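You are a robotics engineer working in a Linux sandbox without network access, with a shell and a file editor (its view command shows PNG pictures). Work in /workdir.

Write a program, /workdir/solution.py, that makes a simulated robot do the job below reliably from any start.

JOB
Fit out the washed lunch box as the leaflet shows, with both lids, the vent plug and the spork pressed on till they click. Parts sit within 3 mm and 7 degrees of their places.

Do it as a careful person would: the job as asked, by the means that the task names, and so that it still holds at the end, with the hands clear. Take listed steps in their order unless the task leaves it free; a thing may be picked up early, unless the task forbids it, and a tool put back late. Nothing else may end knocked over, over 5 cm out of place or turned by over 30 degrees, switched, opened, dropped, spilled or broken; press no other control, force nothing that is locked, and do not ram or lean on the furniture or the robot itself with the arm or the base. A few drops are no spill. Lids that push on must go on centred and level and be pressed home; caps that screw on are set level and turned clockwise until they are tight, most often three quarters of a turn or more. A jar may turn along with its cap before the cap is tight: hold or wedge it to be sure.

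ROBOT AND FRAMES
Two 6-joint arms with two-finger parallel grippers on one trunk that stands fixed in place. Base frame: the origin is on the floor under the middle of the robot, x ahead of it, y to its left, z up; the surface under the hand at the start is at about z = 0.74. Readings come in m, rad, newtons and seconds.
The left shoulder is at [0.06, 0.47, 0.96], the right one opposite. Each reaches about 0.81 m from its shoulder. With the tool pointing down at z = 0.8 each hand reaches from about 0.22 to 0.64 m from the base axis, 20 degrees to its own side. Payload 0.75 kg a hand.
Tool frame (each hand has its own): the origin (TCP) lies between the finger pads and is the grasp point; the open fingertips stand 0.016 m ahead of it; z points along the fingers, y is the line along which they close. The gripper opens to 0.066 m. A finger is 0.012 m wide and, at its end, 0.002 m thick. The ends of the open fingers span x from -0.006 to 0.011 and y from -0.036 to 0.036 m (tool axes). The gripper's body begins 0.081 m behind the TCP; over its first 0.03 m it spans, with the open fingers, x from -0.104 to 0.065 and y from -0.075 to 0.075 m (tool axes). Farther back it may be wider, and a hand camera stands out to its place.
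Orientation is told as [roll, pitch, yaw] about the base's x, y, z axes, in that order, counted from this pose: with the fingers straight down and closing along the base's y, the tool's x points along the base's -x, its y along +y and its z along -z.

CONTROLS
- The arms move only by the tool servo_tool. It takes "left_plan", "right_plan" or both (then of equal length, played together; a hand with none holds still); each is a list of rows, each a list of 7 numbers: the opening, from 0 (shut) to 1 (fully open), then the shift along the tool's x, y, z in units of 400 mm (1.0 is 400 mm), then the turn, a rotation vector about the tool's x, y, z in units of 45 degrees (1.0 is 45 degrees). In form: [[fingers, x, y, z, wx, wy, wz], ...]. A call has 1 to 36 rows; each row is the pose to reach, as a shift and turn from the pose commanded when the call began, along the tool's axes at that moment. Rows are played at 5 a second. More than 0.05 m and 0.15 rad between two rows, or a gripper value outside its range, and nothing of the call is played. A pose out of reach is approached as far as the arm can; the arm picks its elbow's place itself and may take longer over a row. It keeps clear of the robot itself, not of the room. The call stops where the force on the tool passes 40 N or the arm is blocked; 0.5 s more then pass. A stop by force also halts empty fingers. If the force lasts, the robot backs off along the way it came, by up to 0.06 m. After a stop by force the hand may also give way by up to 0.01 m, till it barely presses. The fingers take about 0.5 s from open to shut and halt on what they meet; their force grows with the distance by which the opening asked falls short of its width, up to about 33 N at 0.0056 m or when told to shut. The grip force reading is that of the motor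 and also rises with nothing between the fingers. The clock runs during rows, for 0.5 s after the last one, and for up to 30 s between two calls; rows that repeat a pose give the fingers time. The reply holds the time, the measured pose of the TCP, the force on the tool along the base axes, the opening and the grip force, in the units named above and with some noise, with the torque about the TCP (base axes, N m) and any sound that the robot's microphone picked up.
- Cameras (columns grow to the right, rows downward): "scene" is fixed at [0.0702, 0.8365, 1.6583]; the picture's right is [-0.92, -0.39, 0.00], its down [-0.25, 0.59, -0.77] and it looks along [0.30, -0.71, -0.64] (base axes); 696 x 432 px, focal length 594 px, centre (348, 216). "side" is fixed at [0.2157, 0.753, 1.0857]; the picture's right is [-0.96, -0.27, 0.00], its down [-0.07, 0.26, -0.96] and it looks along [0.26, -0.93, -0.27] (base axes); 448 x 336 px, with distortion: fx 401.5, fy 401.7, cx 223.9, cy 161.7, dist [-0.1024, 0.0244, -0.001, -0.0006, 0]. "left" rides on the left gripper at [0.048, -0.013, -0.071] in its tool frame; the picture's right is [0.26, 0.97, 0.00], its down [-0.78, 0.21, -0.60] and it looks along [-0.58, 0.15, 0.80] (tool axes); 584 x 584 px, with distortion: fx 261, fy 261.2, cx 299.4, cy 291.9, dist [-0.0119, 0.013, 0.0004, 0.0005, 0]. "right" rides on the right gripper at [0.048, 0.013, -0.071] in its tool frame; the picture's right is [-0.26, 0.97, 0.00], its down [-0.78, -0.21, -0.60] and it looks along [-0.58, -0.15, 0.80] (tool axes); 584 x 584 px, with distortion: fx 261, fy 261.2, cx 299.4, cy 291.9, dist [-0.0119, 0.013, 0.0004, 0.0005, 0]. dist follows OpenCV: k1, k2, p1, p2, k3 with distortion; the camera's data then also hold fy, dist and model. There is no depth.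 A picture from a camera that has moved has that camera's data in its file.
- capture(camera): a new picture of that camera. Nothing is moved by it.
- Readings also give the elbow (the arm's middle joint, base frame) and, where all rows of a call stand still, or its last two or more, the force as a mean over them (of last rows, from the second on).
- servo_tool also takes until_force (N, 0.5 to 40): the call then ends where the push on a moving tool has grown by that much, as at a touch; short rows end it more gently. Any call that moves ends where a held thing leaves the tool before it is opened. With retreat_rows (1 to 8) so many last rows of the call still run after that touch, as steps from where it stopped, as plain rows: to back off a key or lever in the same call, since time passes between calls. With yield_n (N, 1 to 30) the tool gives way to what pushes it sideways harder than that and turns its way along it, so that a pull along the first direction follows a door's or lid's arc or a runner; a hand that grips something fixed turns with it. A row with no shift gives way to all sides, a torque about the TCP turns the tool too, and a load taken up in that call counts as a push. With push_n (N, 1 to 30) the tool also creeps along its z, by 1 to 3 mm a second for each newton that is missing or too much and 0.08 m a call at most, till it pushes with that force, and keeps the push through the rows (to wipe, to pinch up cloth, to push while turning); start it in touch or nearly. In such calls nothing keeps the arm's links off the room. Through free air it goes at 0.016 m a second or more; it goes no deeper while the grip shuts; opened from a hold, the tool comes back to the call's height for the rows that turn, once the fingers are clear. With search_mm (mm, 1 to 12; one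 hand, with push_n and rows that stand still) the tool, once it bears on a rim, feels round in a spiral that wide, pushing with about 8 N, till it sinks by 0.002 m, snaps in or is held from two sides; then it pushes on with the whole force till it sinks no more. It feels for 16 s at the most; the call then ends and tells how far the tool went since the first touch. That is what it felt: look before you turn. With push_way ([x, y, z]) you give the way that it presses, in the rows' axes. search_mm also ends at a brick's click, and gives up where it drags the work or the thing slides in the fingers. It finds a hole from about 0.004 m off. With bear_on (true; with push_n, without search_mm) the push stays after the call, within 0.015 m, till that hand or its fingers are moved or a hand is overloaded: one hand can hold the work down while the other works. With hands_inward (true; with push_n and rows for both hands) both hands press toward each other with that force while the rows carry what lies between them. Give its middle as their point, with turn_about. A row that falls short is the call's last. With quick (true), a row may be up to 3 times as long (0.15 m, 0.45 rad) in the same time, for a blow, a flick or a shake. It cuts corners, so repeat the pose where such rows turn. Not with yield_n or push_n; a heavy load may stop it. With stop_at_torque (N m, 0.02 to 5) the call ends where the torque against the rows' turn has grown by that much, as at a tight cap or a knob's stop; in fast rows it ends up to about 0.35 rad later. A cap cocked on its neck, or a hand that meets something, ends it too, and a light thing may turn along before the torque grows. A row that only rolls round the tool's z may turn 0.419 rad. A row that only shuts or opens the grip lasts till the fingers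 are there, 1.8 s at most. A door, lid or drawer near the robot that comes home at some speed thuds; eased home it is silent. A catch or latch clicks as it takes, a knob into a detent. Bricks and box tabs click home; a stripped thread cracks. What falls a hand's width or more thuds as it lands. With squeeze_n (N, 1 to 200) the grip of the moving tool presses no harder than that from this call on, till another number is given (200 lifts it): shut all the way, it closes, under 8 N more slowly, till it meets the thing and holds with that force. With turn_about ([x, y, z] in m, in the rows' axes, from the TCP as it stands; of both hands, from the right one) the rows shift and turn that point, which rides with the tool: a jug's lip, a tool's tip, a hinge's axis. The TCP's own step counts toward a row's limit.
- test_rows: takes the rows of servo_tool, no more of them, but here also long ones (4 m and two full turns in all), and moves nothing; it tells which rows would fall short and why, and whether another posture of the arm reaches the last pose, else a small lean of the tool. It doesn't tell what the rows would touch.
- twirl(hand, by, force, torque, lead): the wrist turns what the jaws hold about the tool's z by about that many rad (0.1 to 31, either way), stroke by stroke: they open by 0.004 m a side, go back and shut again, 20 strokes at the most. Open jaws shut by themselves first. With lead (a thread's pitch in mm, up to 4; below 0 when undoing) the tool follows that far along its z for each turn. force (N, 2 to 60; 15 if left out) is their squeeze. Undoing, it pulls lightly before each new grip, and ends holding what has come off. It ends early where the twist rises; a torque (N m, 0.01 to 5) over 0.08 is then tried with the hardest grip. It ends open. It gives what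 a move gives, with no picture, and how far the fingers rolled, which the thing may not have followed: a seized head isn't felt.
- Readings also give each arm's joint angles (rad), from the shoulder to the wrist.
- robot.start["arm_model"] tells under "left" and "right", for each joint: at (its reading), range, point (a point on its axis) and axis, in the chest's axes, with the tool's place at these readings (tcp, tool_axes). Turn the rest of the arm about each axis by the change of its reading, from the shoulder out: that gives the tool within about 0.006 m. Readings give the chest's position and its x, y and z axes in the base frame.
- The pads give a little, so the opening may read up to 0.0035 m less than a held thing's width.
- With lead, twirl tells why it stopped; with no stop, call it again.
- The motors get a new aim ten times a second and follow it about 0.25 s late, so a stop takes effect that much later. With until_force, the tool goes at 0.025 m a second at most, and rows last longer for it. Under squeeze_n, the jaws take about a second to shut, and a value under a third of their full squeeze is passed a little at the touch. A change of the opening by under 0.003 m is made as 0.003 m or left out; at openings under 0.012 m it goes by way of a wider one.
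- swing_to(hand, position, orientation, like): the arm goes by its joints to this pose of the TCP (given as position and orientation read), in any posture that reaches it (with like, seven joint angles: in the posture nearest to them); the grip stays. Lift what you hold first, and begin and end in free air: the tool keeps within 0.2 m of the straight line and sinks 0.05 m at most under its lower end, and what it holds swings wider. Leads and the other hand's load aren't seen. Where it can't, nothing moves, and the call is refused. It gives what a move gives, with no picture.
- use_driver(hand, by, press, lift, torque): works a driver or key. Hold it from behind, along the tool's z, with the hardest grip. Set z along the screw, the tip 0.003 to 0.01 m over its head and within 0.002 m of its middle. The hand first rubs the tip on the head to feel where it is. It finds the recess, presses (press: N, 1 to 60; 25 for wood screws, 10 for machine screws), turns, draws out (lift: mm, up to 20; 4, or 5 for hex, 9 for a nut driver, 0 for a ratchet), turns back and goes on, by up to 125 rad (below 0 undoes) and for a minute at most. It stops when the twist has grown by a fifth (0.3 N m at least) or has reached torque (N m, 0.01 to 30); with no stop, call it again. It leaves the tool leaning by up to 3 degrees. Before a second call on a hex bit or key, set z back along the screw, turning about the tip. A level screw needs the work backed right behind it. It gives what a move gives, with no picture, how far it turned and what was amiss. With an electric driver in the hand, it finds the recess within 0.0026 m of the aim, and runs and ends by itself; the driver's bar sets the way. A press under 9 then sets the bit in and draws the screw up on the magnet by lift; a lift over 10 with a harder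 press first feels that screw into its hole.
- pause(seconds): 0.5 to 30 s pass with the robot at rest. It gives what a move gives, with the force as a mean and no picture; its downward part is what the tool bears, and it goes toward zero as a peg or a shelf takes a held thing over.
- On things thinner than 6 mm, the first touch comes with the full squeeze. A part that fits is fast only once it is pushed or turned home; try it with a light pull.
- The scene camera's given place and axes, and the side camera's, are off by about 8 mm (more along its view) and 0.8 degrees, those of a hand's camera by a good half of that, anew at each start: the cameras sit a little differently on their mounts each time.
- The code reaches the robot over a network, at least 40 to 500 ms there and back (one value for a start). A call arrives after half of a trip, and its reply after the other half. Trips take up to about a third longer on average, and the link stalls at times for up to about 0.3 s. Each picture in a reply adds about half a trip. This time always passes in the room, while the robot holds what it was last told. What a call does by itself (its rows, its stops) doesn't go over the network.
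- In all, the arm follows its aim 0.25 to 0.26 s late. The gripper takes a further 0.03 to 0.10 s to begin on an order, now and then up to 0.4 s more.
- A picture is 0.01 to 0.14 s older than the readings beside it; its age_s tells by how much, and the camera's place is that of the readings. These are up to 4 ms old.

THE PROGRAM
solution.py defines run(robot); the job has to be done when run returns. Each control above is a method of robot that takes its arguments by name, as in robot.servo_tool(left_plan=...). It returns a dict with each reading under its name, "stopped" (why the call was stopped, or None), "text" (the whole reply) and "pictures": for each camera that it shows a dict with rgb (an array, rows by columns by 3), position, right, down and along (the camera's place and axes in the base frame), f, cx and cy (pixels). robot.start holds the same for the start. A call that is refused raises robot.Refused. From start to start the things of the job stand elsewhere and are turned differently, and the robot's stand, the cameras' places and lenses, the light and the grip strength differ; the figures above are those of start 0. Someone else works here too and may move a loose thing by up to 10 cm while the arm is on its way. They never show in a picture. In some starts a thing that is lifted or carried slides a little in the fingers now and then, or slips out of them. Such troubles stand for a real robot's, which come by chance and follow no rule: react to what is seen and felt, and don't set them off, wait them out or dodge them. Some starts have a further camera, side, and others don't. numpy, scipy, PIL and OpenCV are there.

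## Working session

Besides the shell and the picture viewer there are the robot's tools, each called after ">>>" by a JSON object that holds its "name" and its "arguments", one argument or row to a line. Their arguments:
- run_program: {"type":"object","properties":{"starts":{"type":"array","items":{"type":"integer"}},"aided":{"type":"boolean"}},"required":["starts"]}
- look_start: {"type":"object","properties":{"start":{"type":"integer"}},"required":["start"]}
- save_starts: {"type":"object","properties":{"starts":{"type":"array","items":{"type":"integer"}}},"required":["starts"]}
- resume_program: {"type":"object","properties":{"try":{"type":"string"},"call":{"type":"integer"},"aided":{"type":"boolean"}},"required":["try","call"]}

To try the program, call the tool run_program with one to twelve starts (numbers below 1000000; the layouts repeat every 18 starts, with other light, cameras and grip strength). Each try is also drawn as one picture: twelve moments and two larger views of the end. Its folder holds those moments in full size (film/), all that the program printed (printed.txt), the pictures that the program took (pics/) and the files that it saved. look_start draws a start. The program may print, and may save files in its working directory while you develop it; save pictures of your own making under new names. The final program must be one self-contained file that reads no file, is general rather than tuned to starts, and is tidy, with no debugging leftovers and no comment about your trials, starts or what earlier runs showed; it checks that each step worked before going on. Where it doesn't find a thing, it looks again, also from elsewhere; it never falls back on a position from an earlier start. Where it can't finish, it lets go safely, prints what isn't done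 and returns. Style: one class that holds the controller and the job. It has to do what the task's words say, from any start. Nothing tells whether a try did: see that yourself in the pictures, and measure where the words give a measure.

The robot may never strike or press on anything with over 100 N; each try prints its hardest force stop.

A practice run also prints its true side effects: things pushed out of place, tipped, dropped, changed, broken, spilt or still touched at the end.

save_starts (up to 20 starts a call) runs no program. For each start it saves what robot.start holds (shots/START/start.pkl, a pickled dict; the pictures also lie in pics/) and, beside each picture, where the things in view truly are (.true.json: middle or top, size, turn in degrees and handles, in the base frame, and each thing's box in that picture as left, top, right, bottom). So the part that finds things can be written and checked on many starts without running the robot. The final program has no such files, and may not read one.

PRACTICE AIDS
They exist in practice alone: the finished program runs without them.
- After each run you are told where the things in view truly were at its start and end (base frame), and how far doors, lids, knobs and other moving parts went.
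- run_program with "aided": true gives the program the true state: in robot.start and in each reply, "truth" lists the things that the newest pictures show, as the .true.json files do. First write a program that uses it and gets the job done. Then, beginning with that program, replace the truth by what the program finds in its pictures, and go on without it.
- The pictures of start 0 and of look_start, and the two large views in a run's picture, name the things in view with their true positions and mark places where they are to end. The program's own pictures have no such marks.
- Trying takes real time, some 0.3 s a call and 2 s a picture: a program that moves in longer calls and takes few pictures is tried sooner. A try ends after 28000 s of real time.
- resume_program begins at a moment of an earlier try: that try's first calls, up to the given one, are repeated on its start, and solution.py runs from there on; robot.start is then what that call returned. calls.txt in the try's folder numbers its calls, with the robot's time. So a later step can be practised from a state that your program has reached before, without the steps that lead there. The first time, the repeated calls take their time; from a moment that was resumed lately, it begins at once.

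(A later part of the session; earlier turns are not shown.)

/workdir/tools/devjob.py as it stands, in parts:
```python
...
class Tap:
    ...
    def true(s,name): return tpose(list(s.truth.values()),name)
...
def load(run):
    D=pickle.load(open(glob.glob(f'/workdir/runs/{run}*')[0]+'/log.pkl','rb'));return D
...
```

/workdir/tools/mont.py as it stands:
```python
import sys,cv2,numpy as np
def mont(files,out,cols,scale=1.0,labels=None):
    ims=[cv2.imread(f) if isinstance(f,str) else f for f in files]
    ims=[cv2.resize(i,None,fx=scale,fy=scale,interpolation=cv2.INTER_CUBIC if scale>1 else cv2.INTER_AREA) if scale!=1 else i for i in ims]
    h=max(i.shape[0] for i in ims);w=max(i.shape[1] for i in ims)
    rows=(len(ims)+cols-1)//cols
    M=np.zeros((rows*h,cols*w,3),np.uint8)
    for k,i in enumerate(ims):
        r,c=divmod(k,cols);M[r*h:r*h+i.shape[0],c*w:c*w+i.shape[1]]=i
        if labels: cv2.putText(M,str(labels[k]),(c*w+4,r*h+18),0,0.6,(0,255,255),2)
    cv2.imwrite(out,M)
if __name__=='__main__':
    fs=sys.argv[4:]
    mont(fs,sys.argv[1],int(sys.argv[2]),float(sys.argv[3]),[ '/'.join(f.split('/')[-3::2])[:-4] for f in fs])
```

View /workdir/start0/pics/000_scene.png

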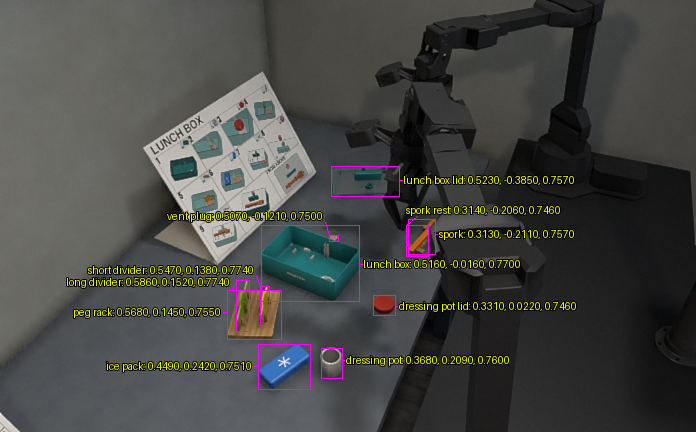

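```bash
cd /workdir; ls -la view | head -60; cat runs/013_start15/full.txt | head -150; cat tools/off.py
```

```text
total 46448
drwxr-xr-x 2 agent agent     4096 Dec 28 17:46 .
drwxr-xr-x 9 agent agent     4096 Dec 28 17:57 ..
-rw-r--r-- 1 agent agent     2042 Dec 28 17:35 T5.pkl
-rw-r--r-- 1 agent agent     2042 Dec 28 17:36 T5r.pkl
-rw-r--r-- 1 agent agent  1310003 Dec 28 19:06 a.png
-rw-r--r-- 1 agent agent  1303699 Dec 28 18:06 b.png
-rw-r--r-- 1 agent agent   351843 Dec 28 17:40 cal.pkl
-rw-r--r-- 1 agent agent 30715401 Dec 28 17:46 fg.pkl
-rw-r--r-- 1 agent agent  3737258 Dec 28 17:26 hands0.png
-rw-r--r-- 1 agent agent  1552716 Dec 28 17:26 leaf0.png
-rw-r--r-- 1 agent agent   636779 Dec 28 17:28 plans.png
-rw-r--r-- 1 agent agent  3950077 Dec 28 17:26 scenes0.png
-rw-r--r-- 1 agent agent  3969198 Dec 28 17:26 scenes1.png
  box [-0.  0.  0.] yaw 0.0;  pot [-1.1  0.8  0.7] yaw 0.0;  pot lid [-0.3 -0.2 -0.1] yaw 0.0;  long divider [-1.6  3.4  0.2] yaw -0.1;  short divider [-1.2  0.7  0.1] yaw -0.0;  ice pack [-0.1 -0.2 -1.4] yaw -0.1;  lid [-3.5 -2.2  0. ] yaw -0.5;  plug [ 2.5  0.4 -0. ] yaw 0.0;  MISSING spork
  rack [-1.4  1.4 -0.3] yaw -0.3;
MARK survey 45
[]
right 0.04030910074923148
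[50] track box 111 0.68 [-2.3 -0.1  0.3 -0.   0.4  0.7] [0.1 0.1 0.1 0.3 0.1 0.1]
[52]   settle 1 [ 0.7 -0.9  1.1  0.  -0.5  0.2]
[55]   settle 2 [-0.3  0.6  1.   0.3 -0.5  0. ]
[56] closed 2.3 [-0.6  1.5  1.6  0.5 -0.4  0.1] 32.8
[57] lifted 2.3 [ 0.6  2.7  7.1  0.7 -0.7 -0.2]
[58] grip box 60 0.86 [ 0.   0.4  0.2 -0.7  0.7  0.1] [1.3 0.4 1.9 0.7 2.2 0.1]
[60] grip box 68 0.59 [ 0.6  0.1 -0.2  0.1 -1.1  0. ] [1.3 0.4 1.9 0.7 2.3 0.1]
[60]   settle 0 [ -1.4  -0.5 -73.7  -0.8  -0.    0.2]
[61]   settle 0 [ 1.3  1.1  2.  -0.8 -0.2 -0.2]
[62]   sink [ 0.9  0.3 -2.6 -0.9 -0.1 -0.1] [0.2, 0.1, -0.9]
[63]   sink [ 1.   0.6  0.3 -0.8 -0.3 -0.1] [-1.4, -2.3, 5.2]
[64]   sink [ 1.2 -0.1  0.4 -0.9 -0.3 -0.1] [-2.0, -2.7, 7.0]
[64] set down -0.43
[68] track box 131 0.79 [-0.8  0.4  0.1  0.1 -0.1 -0.1] [0.1 0.1 0.3 0.3 0.2 0. ]
MARK box 69
[72] track pot 166 0.99 [ 0.2  0.5  2.  -0.  -0.1 -2.4] [0.2 0.2 0.2 0.3 0.3 2. ]
===== pot left 0.16507606572606665 0.0
[76] track pot 159 0.96 [ 0.2 -0.1 -0.2 -0.  -0.  -0.3] [0.2 0.2 0.2 0.3 0.3 2. ]
[77]   settle 0 [-0.9  0.8 -0.5 -0.   0.2 -0.5]
[79]   settle 1 [-0.2  0.4 -0.4  0.   0.4 -0. ]
[80] closed 37.1 [-0.1  0.4 -0.3  0.   0.4 -0. ] 33.0
[81] lifted 37.1 [ 1.9 -1.3  0.2 -0.2 -0.1 -0.3]
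[82] grip pot 147 0.94 [ 0.9 -0.2  0.6  0.   0.4  0.2] [0.3 0.1 0.3 0.3 0.4 1.1]
[84] grip pot 50 0.32 [0.  0.  0.1 0.2 0.1 0.4] [0.4 0.1 0.4 0.3 0.7 1.3]
[84] track box 219 0.96 [-0.  -3.1 -0.4 -0.2  0.2  0.4] [0.1 0.1 0.3 0.1 0.2 0.1]
[85]   settle 1 [ -0.8   1.4 -26.2   0.2  -0.2   0.2]
[88]   settle 2 [-0.5 -0.   1.3 -0.5 -0.5 -0.2]
[89] grip pot 62 0.39 [-0.3  0.1  0.3 -0.1 -0.6 -0.1] [0.3 0.1 0.4 0.3 0.6 1.2]
[89] track box 252 0.95 [-0.1 -0.2  0.1 -0.  -0.   0. ] [0.1 0.1 0.1 0.1 0.1 0. ]
[89] line up 66.0 [-0.4  0.2  1.4 -0.5 -0.5 -0.2]
[89]   settle 0 [-0.4  0.2  1.4 -0.5 -0.5 -0.2]
[89]   settle 0 [ -0.4   0.2 -50.6  -0.5  -0.5  -0.2]
[99]   settle 9 [ 0.3  0.6  6.7 -0.2 -0.3  0.1]
[100] grip pot 123 0.79 [-0.1  0.1  0.1 -0.  -0.4 -0.1] [0.3 0.1 0.3 0.3 0.5 1.1]
[100] track box 153 0.65 [-0.1 -0.1  0.2  0.2 -0.2  0. ] [0.1 0.1 0.2 0.1 0.1 0.1]
[100] line up 14.0 [ 0.3  1.   7.  -0.1  0.   0.1]
[110]   settle 9 [-0.8  1.6  6.9 -0.   0.3 -0.1]
[111]   sink [-1.8  2.8 -5.7  0.3  0.6 -0.1] [0.3, -0.1, 1.6]
[112]   sink [-1.3  2.4 -1.   0.2  0.3 -0. ] [-1.4, 2.0, 5.2]
[113]   sink [-1.9  3.1 -0.9  0.4  0.5 -0.1] [-1.6, 3.3, 8.0]
[113] sunk 0.93
[116] left at [ 3.5  0.9  0.9  0.4 -0.5  0.1]
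TRUE pot [ 48.5 -29.5   4. ] 145 tilt 0 [0.744, 0.784]
MARK pot 118
[120] track pot lid 88 0.98 [ 0.2  1.2 -0.3 -0.  -0.1 -2. ] [0.1 0.1 0.2 0.3 0.3 1.9]
===== pot lid left 0.13266046761936626 0.0
[124] track pot lid 85 0.89 [ 0.3  0.3 -0.  -0.2  0.   0.7] [0.1 0.  0.1 0.3 0.3 1.7]
[125]   settle 0 [ 0.4 -1.   1.2 -0.   0.4  0.6]
[127]   settle 1 [-0.  -0.8  0.8  0.1  0.4  0.2]
[128] closed 44.4 [-0.2 -1.   0.9  0.1  0.4  0.2] 33.6
[129] lifted 44.4 [ 0.9 -1.7  3.1 -0.1  0.2  0.2]
[130] grip pot lid 98 0.98 [ 0.7  0.1 -0.6  0.   0.3  0.2] [0.1 0.  0.2 0.4 0.5 1. ]
[132] grip pot lid 87 0.93 [ 0.2 -0.  -0.3  0.2  0.7  0.2] [0.1 0.  0.2 0.4 0.5 1.1]
[132] track box 199 0.94 [-1.7  4.4 -0.2 -0.2  0.3  1.1] [0.1 0.1 0.2 0.2 0.2 0.1]
[133]   settle 0 [ -0.6  -0.  -47.4  -0.2  -0.2  -0.1]
[142]   settle 8 [ 0.3 -0.6  3.1 -0.5 -0.1 -0. ]
[143] grip pot lid 92 0.98 [-0.2  0.   0.3 -0.  -1.2 -0.7] [0.1 0.  0.2 0.4 0.6 1. ]
[143] track box 243 0.93 [-0.1  0.1  0.4  0.  -0.2 -0.1] [0.1 0.1 0.1 0.1 0.1 0. ]
[143] line up 36.0 [ 0.3 -0.3  3.8  0.4  0.7 -0.1]
[143]   settle 0 [ 0.3 -0.3  3.8  0.4  0.7 -0.1]
[145]   settle 1 [-0.4  0.2 -0.3  0.7  0.9 -0.2]
[146] grip pot lid 80 0.89 [-0.1  0.  -0.  -0.   1.1 -0.6] [0.1 0.  0.2 0.4 0.6 1.1]
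[146] track box 198 0.78 [-0.5 -0.2  0.1  0.1 -0.   0. ] [0.1 0.1 0.1 0.1 0.1 0. ]
[146] line up 14.0 [-0.   0.6 -0.2 -0.4  0.4 -0.2]
[146]   settle 0 [-0.   0.6 -0.2 -0.4  0.4 -0.2]
[147]   sink [ 0.5  0.3 -9.7 -0.4  0.2 -0.1] [-0.8, 1.3, 0.6]
[148]   sink [ 0.4  0.6 -5.6 -0.5  0.1 -0.1] [-1.1, 2.9, 1.0]
[149]   sink [ 0.4  0.5 -1.4 -0.6  0.1 -0. ] [-1.3, 3.3, 3.2]
[150]   sink [-0.1  1.1 -1.4 -0.4  0.1 -0. ] [-1.3, 3.1, 8.7]
[150] sunk 1.35
[151]   press [-0.4  1.5 -1.5 -0.2  0.2 -0. ] [-0.7, 1.1, 14.2] 
[152]   press [-0.6  1.5 -1.4 -0.2  0.2 -0. ] [0.0, 0.8, 18.7] , 1.0]]
[153]   press [-0.4  1.  -0.5 -0.1  0.1 -0.2] [-0.8, 1.1, 20.9] 
heard: snap
[154]   press [-0.5  1.  -0.5 -0.1  0.1 -0.2] [-0.9, 1.4, 24.6] 
[155]   press [-0.7  1.  -0.4 -0.2  0.2 -0.2] [-0.2, 0.9, 29.1] 
[156]   press [-0.7  0.8 -0.2 -0.2  0.2 -0.2] [0.8, -1.5, 29.8] 
[157]   press [-0.6  0.7  0.6 -0.1  0.3 -0.2] [2.7, -1.3, 29.5] 
[158]   press [-0.5  0.1  3.8 -0.   0.1 -0.5] [3.9, -3.3, 30.3] , 1.0]]
[159]   press [ 0.5 -1.3  8.2 -0.3 -0.2 -0.7] [3.0, -4.8, 28.2] , 1.0]]
[160]   press [ 1.5 -3.3 12.3 -0.7 -0.7 -0.8] [3.2, -5.5, 36.0] , 1.0]]
[160] clicked False
[163] left at [ -3.6   0.4 -12.3  -0.2   1.    0.8]
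TRUE pot lid [ 49.8 -28.8  36. ] -3 tilt 0 [0.776, 0.788]
MARK pot lid 165
[167] track long divider 99 0.57 [-0.1  0.2  0.7 -0.1  0.2 -0.1] [0.1 0.1 0.3 0.2 0.2 0.1]
[167] flip [(99, np.float64(0.57)), (98, np.float64(0.57))]
===== long divider left 0.3989852313142933 -10.0
[171] track long divider 134 0.79 [ 0.3  0.3 -0.3  0.6 -0.2 -0. ] [0.1 0.1 0.3 0.1 0.2 0.1]
[172]   settle 0 [ 0.1 -1.  -0.  -0.  -0.7  0. ]
[177]   settle 4 [ 0.7  0.5  4.8 -0.1 -0.6  0.2]
[178] closed 8.1 [ 0.8  1.7  5.1  0.2 -0.6  0.2] 32.2
[179] lifted 8.1 [ 3.6  1.   7.8  0.1 -1.   0.4]
[180] grip long divider 105 0.91 [ 0.8  2.9 -0.6  0.   0.2 -0.1] [0.1 0.1 0.2 0.1 0.2 0.1]
[182] grip long divider 51 0.8 [-0.9  0.2  0.8 -0.1 -1.9  0.5] [0.1 0.1 0.3 0.2 0.5 0.2]
[182] track box 320 0.97 [ 4.1 -0.5 -0.2  0.   0.   0.7] [0.1 0.1 0.1 0.1 0.1 0. ]
[183]   settle 1 [ -1.    0.3 -23.7   1.4   0.2   0.7]
[194]   settle 9 [ 0.7 -0.8  4.4  1.1 -0.1  0.1]
[195] grip long divider 66 0.62 [-0.1  0.4  1.2 -0.1  2.9 -0.6] [0.1 0.1 0.4 0.1 0.4 0.1]
[195] track box 287 0.81 [-0.3  0.1  0.3 -0.1  0.   0. ] [0.  0.  0.1 0.1 0.1 0. ]
[195] line up 62.0 [ 1.2 -2.3  5.7 -1.6 -0.9 -0.4]
[197]   settle 0 [ 0.   0.1 -0.4  0.   0.2 -0. ]
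[198] grip long divider 30 0.3 [-2.1  0.4 -0.2 -1.   0.6 -0.4] [0.7 0.5 1.8 0.7 1.3 0.3]
[198] track box 283 0.93 [-0.1 -0.2 -0.2 -0.  -0.  -0. ] [0.  0.1 0.1 0.1 0.1 0.1]
[198] line up 62.0 [ 0.   0.3 -0.6  0.1  0.2 -0. ]
[198]   settle 0 [ 0.   0.3 -0.6  0.1  0.2 -0. ]
[199]   sink [ -0.4   1.  -59.8   0.1   0.3   0. ] [0.2, 0.3, 2.3]
[200]   sink [  0.1   0.4 -56.3   0.1   0.3   0.1] [1.5, -0.9, 1.2]
[201]   sink [ -0.1   0.4 -54.1   0.1   0.3   0.1] [-0.2, 0.2, 1.1]
[202]   sink [ -0.6   0.5 -50.8   0.2   0.3   0.1] [1.7, -0.1, 1.3]
[203]   sink [ -0.3   0.6 -47.9   0.2   0.3   0. ] [0.9, -0.8, 0.9]
[204]   sink [ -0.6   0.6 -45.5   0.3   0.5   0. ] [0.3, -1.5, 7.2]
[205]   sink [ -1.2   1.3 -45.4   0.4   0.6  -0. ] [-0.3, 0.1, 10.1]
[205] sunk 45.41
[208] left at [ 1.5  0.6 45.4  0.4 -0.6  0. ]
TRUE long divider [13.6  0.  44. ] 90 tilt 0 [0.784, 0.832]
MARK long divider 210
[212] track short divider 105 0.88 [ 0.5  1.2  0.3  0.  -0.  -0.5] [0.2 0.1 0.5 0.1 0.3 0.1]
===== short divider left 1.3335930532975293 -5.0
[216] track short divider 106 0.88 [ 0.1 -0.3 -0.1  0.1  0.   0.1] [0.2 0.1 0.4 0.1 0.3 0.1]
[218]   settle 1 [ 0.6 -0.3  3.3  0.3  0.3 -0.1]
[219]   settle 0 [ 0.4 -0.2  1.   0.2  0.1 -0.1]
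[220] closed 1.7 [ 0.4 -0.3  1.1  0.3  0.2 -0. ] 32.7
[221] lifted 1.7 [ 0.7 -1.5  4.6  0.  -0.1 -0.1]
[222] grip short divider 79 0.94 [ 1.  -0.2 -1.1  0.2 -0.1  0.2] [0.2 0.2 1.1 0.1 0.5 0.1]
[224] grip short divider 38 0.46 [-0.   0.1 -0.5 -0.8 -0.2 -0.1] [0.3 0.2 1.3 0.3 0.4 0.2]
[224] track box 217 0.99 [-0.1  2.5  0.2  0.1  0.3  0.6] [0.1 0.2 0.2 0.2 0.1 0.1]
[232]   settle 6 [ 0.1 -0.5 -5.3  0.5  0.5 -0.1]
[233] grip short divider 37 0.44 [ 0.1  0.1 -0.8 -0.1  0.9 -0.4] [0.3 0.2 1.4 0.3 0.9 0.3]
[233] track box 207 0.96 [-1.5  1.  -0.2  0.1 -0.1  0.1] [0.1 0.2 0.1 0.3 0.1 0.1]
[233] line up 62.0 [ 1.9 -1.  -5.3  0.4  0.6  0. ]
[239]   settle 4 [ 0.4 -0.1 17.9  0.7  0.6  0.2]
[240] grip short divider 31 0.38 [ 0.1  0.1 -0.8 -0.1  1.2 -0.4] [0.3 0.2 1.6 0.7 2.7 0.6]
[240] track box 215 0.93 [ 0.8  3.  -0.   0.   0.   0.5] [0.1 0.1 0.1 0.2 0.1 0.1]
[240] line up 62.0 [ 0.7 -3.6 17.9  0.7  0.6  0.6]
[245]   settle 3 [-0.1 -0.4  2.4 -0.1 -0.3 -0. ]
[246] grip short divider 35 0.42 [ 0.1  0.1 -0.8 -0.3  0.7 -0.3] [0.3 0.2 1.5 0.7 1.4 0.4]
[246] track box 211 0.95 [ 0.   0.1 -0.   0.   0.1  0. ] [0.1 0.2 0.1 0.3 0.1 0.1]
[246] line up 62.0 [-0.1 -0.5  2.3 -0.1 -0.3 -0. ]
[246]   settle 0 [-0.1 -0.5  2.3 -0.1 -0.3 -0. ]
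[247]   sink [  0.2  -1.5 -54.   -0.2  -0.4  -0. ] [-0.3, 0.8, 1.5]
[248]   sink [  0.4  -1.5 -51.8  -0.1  -0.3   0. ] [0.3, -0.2, 2.4]
[249]   sink [  0.4  -2.1 -46.4  -0.3  -0.5   0. ] [-0.2, -1.0, 1.2]
[250]   sink [  0.2  -1.6 -43.5  -0.1  -0.4   0. ] [0.6, -0.5, 1.0]
[251]   sink [  0.3  -1.8 -38.6  -0.3  -0.5  -0. ] [0.0, 1.2, 2.1]
import sys,pickle,glob,time,importlib
sys.path.insert(0,'/workdir/tools')
from job import *
from mont import mont
np.set_printoptions(precision=2,suppress=True,linewidth=200)
TN={'box':'lunch box','pot':'dressing pot','pot lid':'dressing pot lid','lid':'lunch box lid','plug':'vent plug','rack':'peg rack','rest':'spork rest'}
def tpose(truth,name):
    t=next((t for t in truth if t['name']==TN.get(name,name)),None)
    return None if t is None else level(*t['centre'][:2],t['foot_top_z'][0],t['yaw']*DEG)
def old(run):
    D=pickle.load(open(glob.glob(f'/workdir/runs/{run}*')[0]+'/log.pkl','rb'))
    return LunchBoxJob(SimpleNamespace(start=D['start'])),D['log']
def oldview(J,e): return J.view_of(e['cam'],e['pic'],e['read'][e['cam']+'_width'])
def pic(J,v,things=(),fits=(),sc=1.5,crop=None,gain=None,fingers=False):
    g=gain or min(2.2,200/np.percentile(v.image,97))
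    im=cv2.resize(np.clip(v.image[...,::-1]*g,0,255).astype(np.uint8),None,fx=sc,fy=sc,interpolation=cv2.INTER_CUBIC)
    def dot(p,c,r=.8):
        if np.isfinite(p).all(): cv2.circle(im,tuple(int(x) for x in ((p+.5)*sc-.5)*16),int(16*r),c,-1,cv2.LINE_AA,4)
    for n,pose in things:
        for pc in (SHAPES[n].pieces if isinstance(n,str) else n):
            for p in J.outline(v,pc.points,inv(J.camera(v))@pose)[1][::2]: dot(p,(255,0,255),.6)
    for f in fits:
        for p,a in zip(f.edges,f.agrees): dot(p,(0,255,0) if a else (0,0,255),.6)
    if fingers: cv2.drawContours(im,cv2.findContours(cv2.resize(v.fingers,None,fx=sc,fy=sc),0,1)[0],-1,(0,255,255),1)
    if crop: im=im[max(0,int(crop[1]*sc)):int(crop[3]*sc),max(0,int(crop[0]*sc)):int(crop[2]*sc)]
    return im
def ss(s): return np.r_[s[:3]/MM,s[3:]/DEG]
def calib_old(run,h,idx,truthcal=True):
    J,L=old(run);J.calibrate_camera([oldview(J,L[i]) for i in idx][:3])
    for rep in range(2):
        J.sightings=[]
        for i in idx:
            v=oldview(J,L[i]);f=J.search(v,'box',tpose(L[i]['truth'],'box'),.04,spread=LOOSE);J.note_box(v,f);J.calibrate()
    return J,L
def ortho(J,views,poses,o,u,w,ur,wr,res=6,gain=1.5,grid=10):
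    a=np.arange(ur[0],ur[1],1/res)+.5/res;b=np.arange(wr[1],wr[0],-1/res)-.5/res
    X=(np.array(o,float)+a[None,:,None]*np.array(u,float)+b[:,None,None]*np.array(w,float))/1000;st=[]
    for v,P in zip(views,poses):
        uv=J.project(v,apply(inv(J.camera(v))@P,X));im=J.sample(v.image,uv)[...,::-1].copy()
        im[~((uv>0).all(-1)&(uv<583).all(-1)&(J.sample(v.fingers,uv)==0))]=np.nan;st.append(im)
    import warnings;warnings.simplefilter('ignore')
    im=np.clip(np.nan_to_num(np.nanmedian(st,0))*gain,0,255).astype(np.uint8);ov=im.copy()
    for x in range(int(np.ceil(ur[0]/grid))*grid,int(ur[1])+1,grid):
        c=int((x-ur[0])*res);cv2.line(ov,(c,0),(c,im.shape[0]),(0,255,255),1)
        for m in (im,ov):cv2.putText(m,str(x),(c+2,12),0,.42,(255,255,255),1)
    for y in range(int(np.ceil(wr[0]/grid))*grid,int(wr[1])+1,grid):
        c=int((wr[1]-y)*res);cv2.line(ov,(0,c),(im.shape[1],c),(0,255,255),1)
        for m in (im,ov):cv2.putText(m,str(y),(2,c-2),0,.42,(255,255,255),1)
    return cv2.addWeighted(im,.72,ov,.28,0)
```

View /workdir/view/leaf0.png

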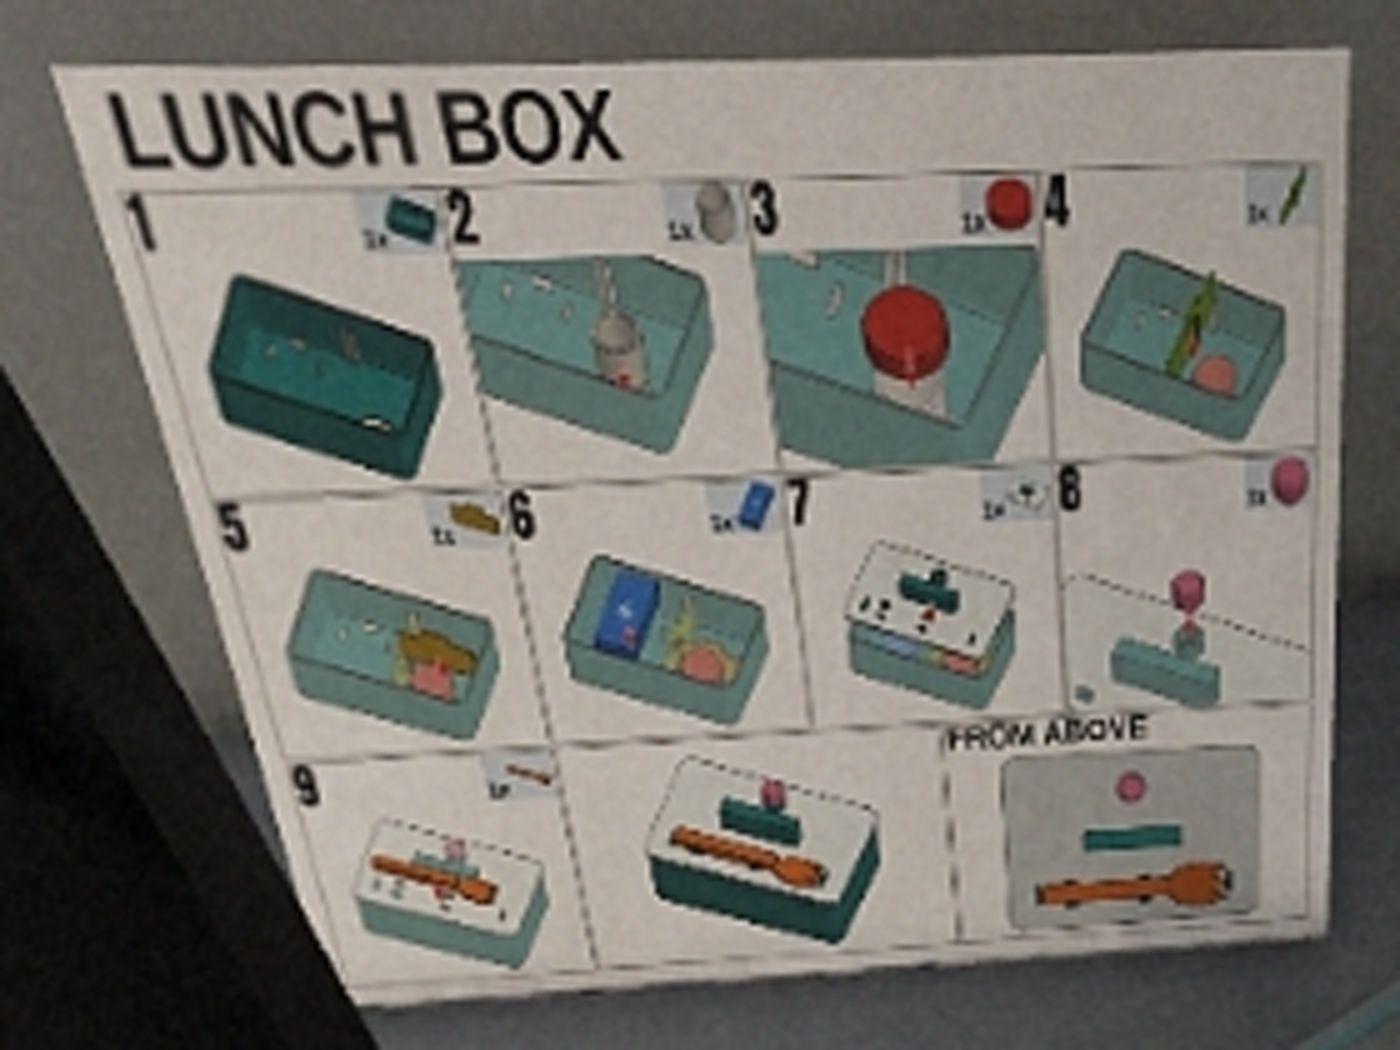

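```bash
cd /workdir; sed -n 150,330p runs/013_start15/full.txt | cut -c1-150; python3 -c "
import json,glob
for f in glob.glob('shots/0/pics/*scene*.true.json'):
    d=json.load(open(f))
    for t in d['things']: print(t)
    print({k:v for k,v in d.items() if k!='things'})
"
```

```text
[251]   sink [  0.3  -1.8 -38.6  -0.3  -0.5  -0. ] [0.0, 1.2, 2.1]
[252]   sink [ -0.1  -1.  -35.6  -0.2  -0.4  -0.1] [0.5, -1.1, 0.6]
[253]   sink [ -0.1  -1.  -32.4  -0.2  -0.4   0. ] [-0.1, -0.7, 0.4]
[254]   sink [ -0.2  -1.1 -29.   -0.2  -0.4   0. ] [-0.1, -0.2, 1.1]
[255]   sink [  0.1  -1.8 -24.6  -0.3  -0.5  -0.1] [0.0, 0.3, 0.3]
[256]   sink [ -0.8  -0.4 -23.7  -0.1  -0.3  -0.1] [-0.9, -0.3, 6.7]
[257]   sink [ -1.3   0.1 -23.5  -0.   -0.1  -0.1] [-1.3, 1.8, 8.3]
[257] sunk 23.45
[260] left at [ 1.2 -0.5 23.5  0.1  0.1  0.1]
TRUE short divider [49.  -5.2  2. ] -172 tilt 26 [0.742, 0.82]
MARK short divider 262
[264] track ice pack 182 0.98 [ 0.3  0.3  1.  -0.1 -0.1  0.2] [0.1 0.1 0.2 0.3 0.3 0.1]
===== ice pack left 1.711261574691103 -10.0
[268] track ice pack 202 0.96 [-0.1  0.5  0.3  0.1 -0.1 -0. ] [0.1 0.1 0.1 0.2 0.3 0.1]
[269]   settle 0 [-0.5  0.3 -0.3  0.1  0.1 -0. ]
[271]   settle 1 [-0.6 -0.1 -0.   0.   0.2  0. ]
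[272] closed 41.2 [-0.2 -0.5  0.2 -0.   0.1  0.3] 32.7
[273] lifted 41.2 [ 1.5 -1.   2.6 -0.1 -0.2  0.6]
[274] grip ice pack 192 0.95 [ 0.8 -0.2 -0.4  0.6  0.2 -0.1] [0.  0.  0.1 0.3 0.1 0.1]
[275] STOPPED stopped in row 10 (left hand): the held thing left the tool; the commanded pose is now the measured one
[276] grip ice pack 11 0.08 [-0.8  0.2  1.4 -0.  -3.1 -0.1] [0.2 0.5 0.9 1.  1.3 0.7]
[276] track box 146 0.76 [-1.4  2.9  0.4  0.1 -0.2 -0. ] [0.1 0.1 0.1 0.1 0.2 0.1]
[277]   settle 1 [  0.4  -0.7 -43.5   0.4   0.3   0.2]
[280]   settle 1 [0.4 0.3 2.  0.7 0.4 0.1]
[281] grip ice pack 4 0.03 [ 0.8 -0.1 -0.3 -0.  -0.4  0.3] [0.3 0.4 1.2 1.  3.1 0.9]
[281] track box 165 0.71 [ 0.5 -0.7  0.5 -0.1 -0.1 -0.2] [0.1 0.1 0.2 0.1 0.1 0.1]
[281] line up 66.0 [-0.2  0.7  2.4  0.7  0.6 -0.1]
[282]   settle 1 [-0.3  0.5  3.   0.7  0.5 -0.1]
[282]   settle 0 [ -0.3   0.5 -49.    0.7   0.5  -0.1]
[291]   settle 7 [-0.7 -0.1  3.7  0.6  0.7 -0.1]
[292] grip ice pack 3 0.03 [-1.1  0.8  0.6  0.6 -1.2  2.9] [0.3 0.5 2.  1.  3.9 1. ]
[292] track box 6 0.05 [-0.5  7.2 -0.9  0.   0.3  4.8] [10.   1.3  0.7  0.3  0.3  0.8]
[292] line up 14.0 [-0.7 -0.1  3.7  0.6  0.7 -0.1]
[292]   settle 0 [-0.7 -0.1  3.7  0.6  0.7 -0.1]
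[293]   sink [-0.4 -0.6 -7.9  0.4  0.5 -0.1] [-2.8, 2.9, 1.7]
[294]   sink [-0.9 -0.1 -5.8  0.5  0.6 -0.1] [-1.4, 2.0, 1.3]
[295]   sink [-1.4  0.6 -3.5  0.7  0.7 -0.2] [-0.1, 0.4, 1.7]
[296]   sink [-1.5  1.8 -1.7  0.9  0.9 -0.1] [-0.7, 0.2, 2.1]
[297]   sink [-1.1  2.1  0.7  0.9  0.8 -0.1] [-1.1, -0.5, 2.2]
[298]   sink [-0.8  1.5  4.1  0.7  0.9 -0.2] [-3.1, 2.5, 3.2]
[299]   sink [-1.5  2.7  6.5  1.   1.  -0.2] [-0.8, 1.4, 4.6]
[299] sunk -6.52
[302] left at [-0.6  3.  -6.5  1.3  0.7  0.2]
TRUE ice pack [-54.1 -24.5   4. ] 0 tilt 136 [0.744, 0.825]
MARK ice pack 304
[307] track lid 754 0.93 [ 1.3 -0.1  1.2  0.2  0.2  0. ] [0.1 0.  0.1 0.1 0.1 0. ]
[307] flip [(760, np.float64(0.94)), (634, np.float64(0.74))]
===== lid right 0.4275455126326436 -5.0
[311] track lid 436 0.81 [-0.2  0.2 -0.  -0.1 -0.1  0. ] [0.1 0.  0.1 0.1 0.1 0.1]
[313]   settle 1 [-0.6  1.3  2.   0.3 -0.1  0. ]
[314]   settle 0 [ 0.1 -0.2 -1.1  0.3  0.2  0.2]
[315] closed 13.3 [ 0.7 -0.3 -0.   0.2  0.1 -0.2] 33.3
[316] lifted 13.3 [ 4.   0.8  3.3  0.4 -0.3  0. ]
[317] grip lid 332 0.89 [-0.6  0.2 -1.2 -0.   0.3  0.2] [0.1 0.  0.1 0.1 0.1 0.1]
[319] grip lid 277 0.75 [ 0.   0.1  0.   0.  -0.1 -0.2] [0.1 0.  0.1 0.1 0.1 0.1]
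[319] track box 0 0.0 [-0.   0.  -0.9  0.   0.3  0. ] [10.  10.   0.7  0.3  0.3 10. ]
[320]   settle 1 [  0.3   0.5 -35.8   0.4  -0.1  -0.1]
[332]   settle 9 [-6.1  4.2  6.4  0.6  0.3  0.9]
[333] grip lid 292 0.77 [ 0.1  0.1 -0.1 -0.3  0.1 -0.1] [0.1 0.  0.1 0.1 0.1 0.1]
[333] track box 0 0.0 [-0.   0.  -0.9  0.   0.3  0. ] [10.  10.   0.7  0.3  0.3 10. ]
[333] line up 13.0 [-5.9  4.1  6.3  0.3  0.   0.8]
[339]   settle 4 [-0.6  0.3  4.1 -0.2  0.1  0.2]
[340] grip lid 271 0.71 [-0. -0.  0. -0. -0.  0.] [0.1 0.  0.1 0.1 0.1 0.1]
[340] track box 0 0.0 [-0.   0.  -0.9  0.   0.3  0. ] [10.  10.   0.7  0.3  0.3 10. ]
[340] line up 13.0 [-0.6  0.3  4.1 -0.2  0.1  0.2]
[343]   settle 3 [-0.3 -0.2  6.  -0.4  0.2 -0.1]
[344]   sink [-0.3 -0.4 -6.5 -0.3  0.3 -0.1] [-3.1, -4.3, 5.6]
[345]   sink [-0.3 -0.5 -6.5 -0.3  0.3 -0.1] [-3.6, -4.3, 9.1]
[345] sunk 6.49
[346]   press [-0.9 -1.5 -6.6 -0.5  0.4 -0.2] [-1.2, -1.9, 17.5] , 1.0]]
[347]   press [-1.  -1.6 -6.6 -0.5  0.5 -0.1] [-0.8, -1.3, 19.8] , 1.0]]
[348]   press [-1.1 -1.8 -6.7 -0.8  0.6 -0.2] [-1.7, -4.7, 20.0] 
[349]   press [-1.1 -1.7 -6.7 -0.8  0.6 -0.2] [0.7, 0.8, 29.0] 
[350]   press [-1.1 -1.7 -6.8 -0.8  0.6 -0.2] [-0.6, -2.2, 28.7] 
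[351]   press [-1.1 -1.7 -6.7 -0.8  0.6 -0.2] [0.3, -0.3, 36.2] 
[351] clicked False
[354] left at [-1.6 -1.3  6.7 -0.6  0.8  0.2]
TRUE lid [10.1 26.6 60. ] -12 tilt 0 [0.8, 0.834]
MARK lid 356
[358] track plug 45 0.94 [ 0.3  2.2 -0.2 -0.1 -0.1  4.3] [0.3 0.2 0.6 0.3 0.3 3.9]
===== plug right 3.770353221130432 -29.999999999999996
[362] track plug 51 0.89 [  0.1  -0.1   0.2   0.1  -0.1 -13.7] [0.4 0.1 0.4 0.3 0.3 4.8]
[373]   settle 9 [-0.9  0.3  3.  -8.4 -3.5 -0.6]
[379]   settle 4 [-0.  -0.7 -1.4  0.1  0.1  0.1]
[380] closed 18.3 [-0.2 -1.  -1.4 -0.1  0.1  0.2] 32.4
[381] lifted 18.3 [-0.  -0.6 -2.3 -0.1  0.1  0.2]
[382] grip plug 23 0.92 [-0.1  0.2  0.7  0.1 -3.4  0.1] [0.3 0.1 0.6 0.9 1.8 1.4]
[384] grip plug 27 0.71 [-0.2  0.   0.5  0.1 -1.3 -0.1] [0.2 0.1 0.5 0.9 1.5 1.4]
[384] track lid 610 0.83 [-1.5 -2.1  6.2 -0.5 -0.1  0.3] [0.1 0.  0.1 0.1 0.1 0.1]
[385]   settle 1 [  0.2   0.9 -25.5  -0.2   1.5   0.3]
[387]   settle 1 [-0.  -0.2 -0.1 -0.5  1.8  0.2]
[388] grip plug 26 0.68 [ 0.1  0.  -0.2  0.   0.3 -0. ] [0.2 0.1 0.6 0.9 1.6 1.4]
[388] track lid 604 0.76 [ 0.1 -0.   0.4 -0.  -0.1  0.2] [0.1 0.1 0.1 0.1 0.1 0.1]
[388] line up 15.0 [ 0.3 -0.1  0.1 -0.4  1.6  0.4]
[388]   settle 0 [ 0.3 -0.1  0.1 -0.4  1.6  0.4]
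[389]   sink [  0.   -0.4 -12.7  -0.5   1.6   0.3] [1.2, 1.1, 1.0]
[390]   sink [-0.   0.  -9.8 -0.5  1.6  0.3] [-0.6, 0.6, 1.0]
[391]   sink [-0.1  0.5 -7.1 -0.5  1.6  0.3] [0.8, 0.8, 1.0]
[392]   sink [-0.2  0.3 -3.9 -0.6  1.6  0.4] [-0.5, -1.0, 2.3]
[393]   sink [-0.8 -0.  -3.5 -0.7  1.9  0.3] [-0.1, -0.7, 4.4]
[394]   sink [-1.2 -0.1 -2.9 -0.9  2.   0.4] [-0.6, -2.6, 7.7]
[394] sunk 2.93
[395]   press [-1.6  0.4 -2.1 -0.9  2.   0.5] [-0.2, -1.7, 12.6] 
[396]   press [-3.1  2.9  1.  -0.8  1.7  0.9] [0.5, -0.7, 14.9] 
[397]   press [-3.5  3.7  1.7 -0.8  1.4  1. ] [1.4, 0.3, 18.9] 
[398]   press [-3.6  4.8  2.2 -0.7  1.4  1.6] [3.0, 0.3, 21.1] 
[399]   press [-3.7  5.5  2.5 -0.8  1.1  1.8] [1.8, 0.0, 26.9] 
[400]   press [-4.   6.1  2.7 -0.8  1.1  1.8] [3.3, 1.1, 33.5] 
[401]   press [-4.1  6.7  3.4 -0.8  0.9  1.7] [2.1, -0.1, 33.1] 
[402]   press [-4.   7.3  3.5 -0.7  0.9  1.8] [3.1, -0.2, 34.0] 
[403]   press [-4.1  7.8  3.7 -0.7  0.8  1.8] [3.1, -1.0, 33.7] 
[404]   press [-4.3  8.5  4.  -0.6  0.8  1.9] [3.1, -0.3, 36.4] 
[404] clicked False
[407] left at [ 1.4 -9.5 -3.9  0.3 -0.9 -1.9]
TRUE plug [21.  73.7 66. ] 55 tilt 12 [0.806, 0.83]
MARK plug 409
Traceback (most recent call last):
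  File "/workdir/tools/devjob.py", line 29, in devrun
    try: body(J,T)
         ~~~~^^^^^
  File "solution.py", line 8, in body
    J.inspect(n);p=J.plan(n,J.seat_pose(n),SEATS[n].stops[0],J.picks(n));print('=====',n,p.hand,p.cost,np.degrees(np.arcsin(p.grip[2,0])))
    ~~~~~~~~~^^^
  File "/workdir/tools/job.py", line 1204, in inspect
    target = self.where[name][:3, 3]
             ~~~~~~~~~~^^^^^^
KeyError: 'spork'
{'name': 'lunch box', 'centre': [0.516, -0.016, 0.77], 'size': [0.186, 0.118, 0.06], 'yaw': 173.0, 'tilt': 0, 'foot_top_z': [0.74, 0.8], 'box': [261, 225, 359, 301]}
{'name': 'dressing pot', 'centre': [0.368, 0.209, 0.76], 'size': [0.038, 0.038, 0.04], 'yaw': 2.0, 'tilt': 0, 'foot_top_z': [0.74, 0.78], 'box': [321, 348, 342, 378]}
{'name': 'long divider', 'centre': [0.586, 0.152, 0.774], 'size': [0.111, 0.009, 0.048], 'yaw': -70.0, 'tilt': 0, 'foot_top_z': [0.75, 0.798], 'box': [236, 280, 249, 331]}
{'name': 'short divider', 'centre': [0.547, 0.138, 0.774], 'size': [0.079, 0.003, 0.048], 'yaw': -70.0, 'tilt': 0, 'foot_top_z': [0.75, 0.798], 'box': [260, 286, 269, 325]}
{'name': 'ice pack', 'centre': [0.449, 0.242, 0.751], 'size': [0.042, 0.094, 0.022], 'yaw': -24.0, 'tilt': 0, 'foot_top_z': [0.74, 0.762], 'box': [258, 344, 310, 389]}
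{'name': 'dressing pot lid', 'centre': [0.331, 0.022, 0.746], 'size': [0.045, 0.045, 0.012], 'yaw': 104.0, 'tilt': 0, 'foot_top_z': [0.74, 0.752], 'box': [373, 295, 395, 315]}
{'name': 'lunch box lid', 'centre': [0.523, -0.385, 0.757], 'size': [0.19, 0.122, 0.034], 'yaw': 26.0, 'tilt': 0, 'foot_top_z': [0.74, 0.774], 'box': [331, 166, 399, 196]}
{'name': 'vent plug', 'centre': [0.507, -0.121, 0.75], 'size': [0.02, 0.02, 0.02], 'yaw': -131.0, 'tilt': 0, 'foot_top_z': [0.74, 0.76], 'box': [329, 235, 338, 241]}
{'name': 'spork', 'centre': [0.313, -0.211, 0.757], 'size': [0.14, 0.032, 0.011], 'yaw': -102.0, 'tilt': 0, 'foot_top_z': [0.752, 0.763], 'box': [408, 219, 435, 254]}
{'name': 'spork rest', 'centre': [0.314, -0.206, 0.746], 'size': [0.092, 0.044, 0.012], 'yaw': -102.0, 'tilt': 0, 'foot_top_z': [0.74, 0.752], 'box': [406, 225, 428, 256]}
{'name': 'peg rack', 'centre': [0.568, 0.145, 0.755], 'size': [0.124, 0.09, 0.03], 'yaw': -70.0, 'tilt': 0, 'foot_top_z': [0.74, 0.77], 'box': [227, 290, 281, 339]}
{'time_s': 0.0}
```

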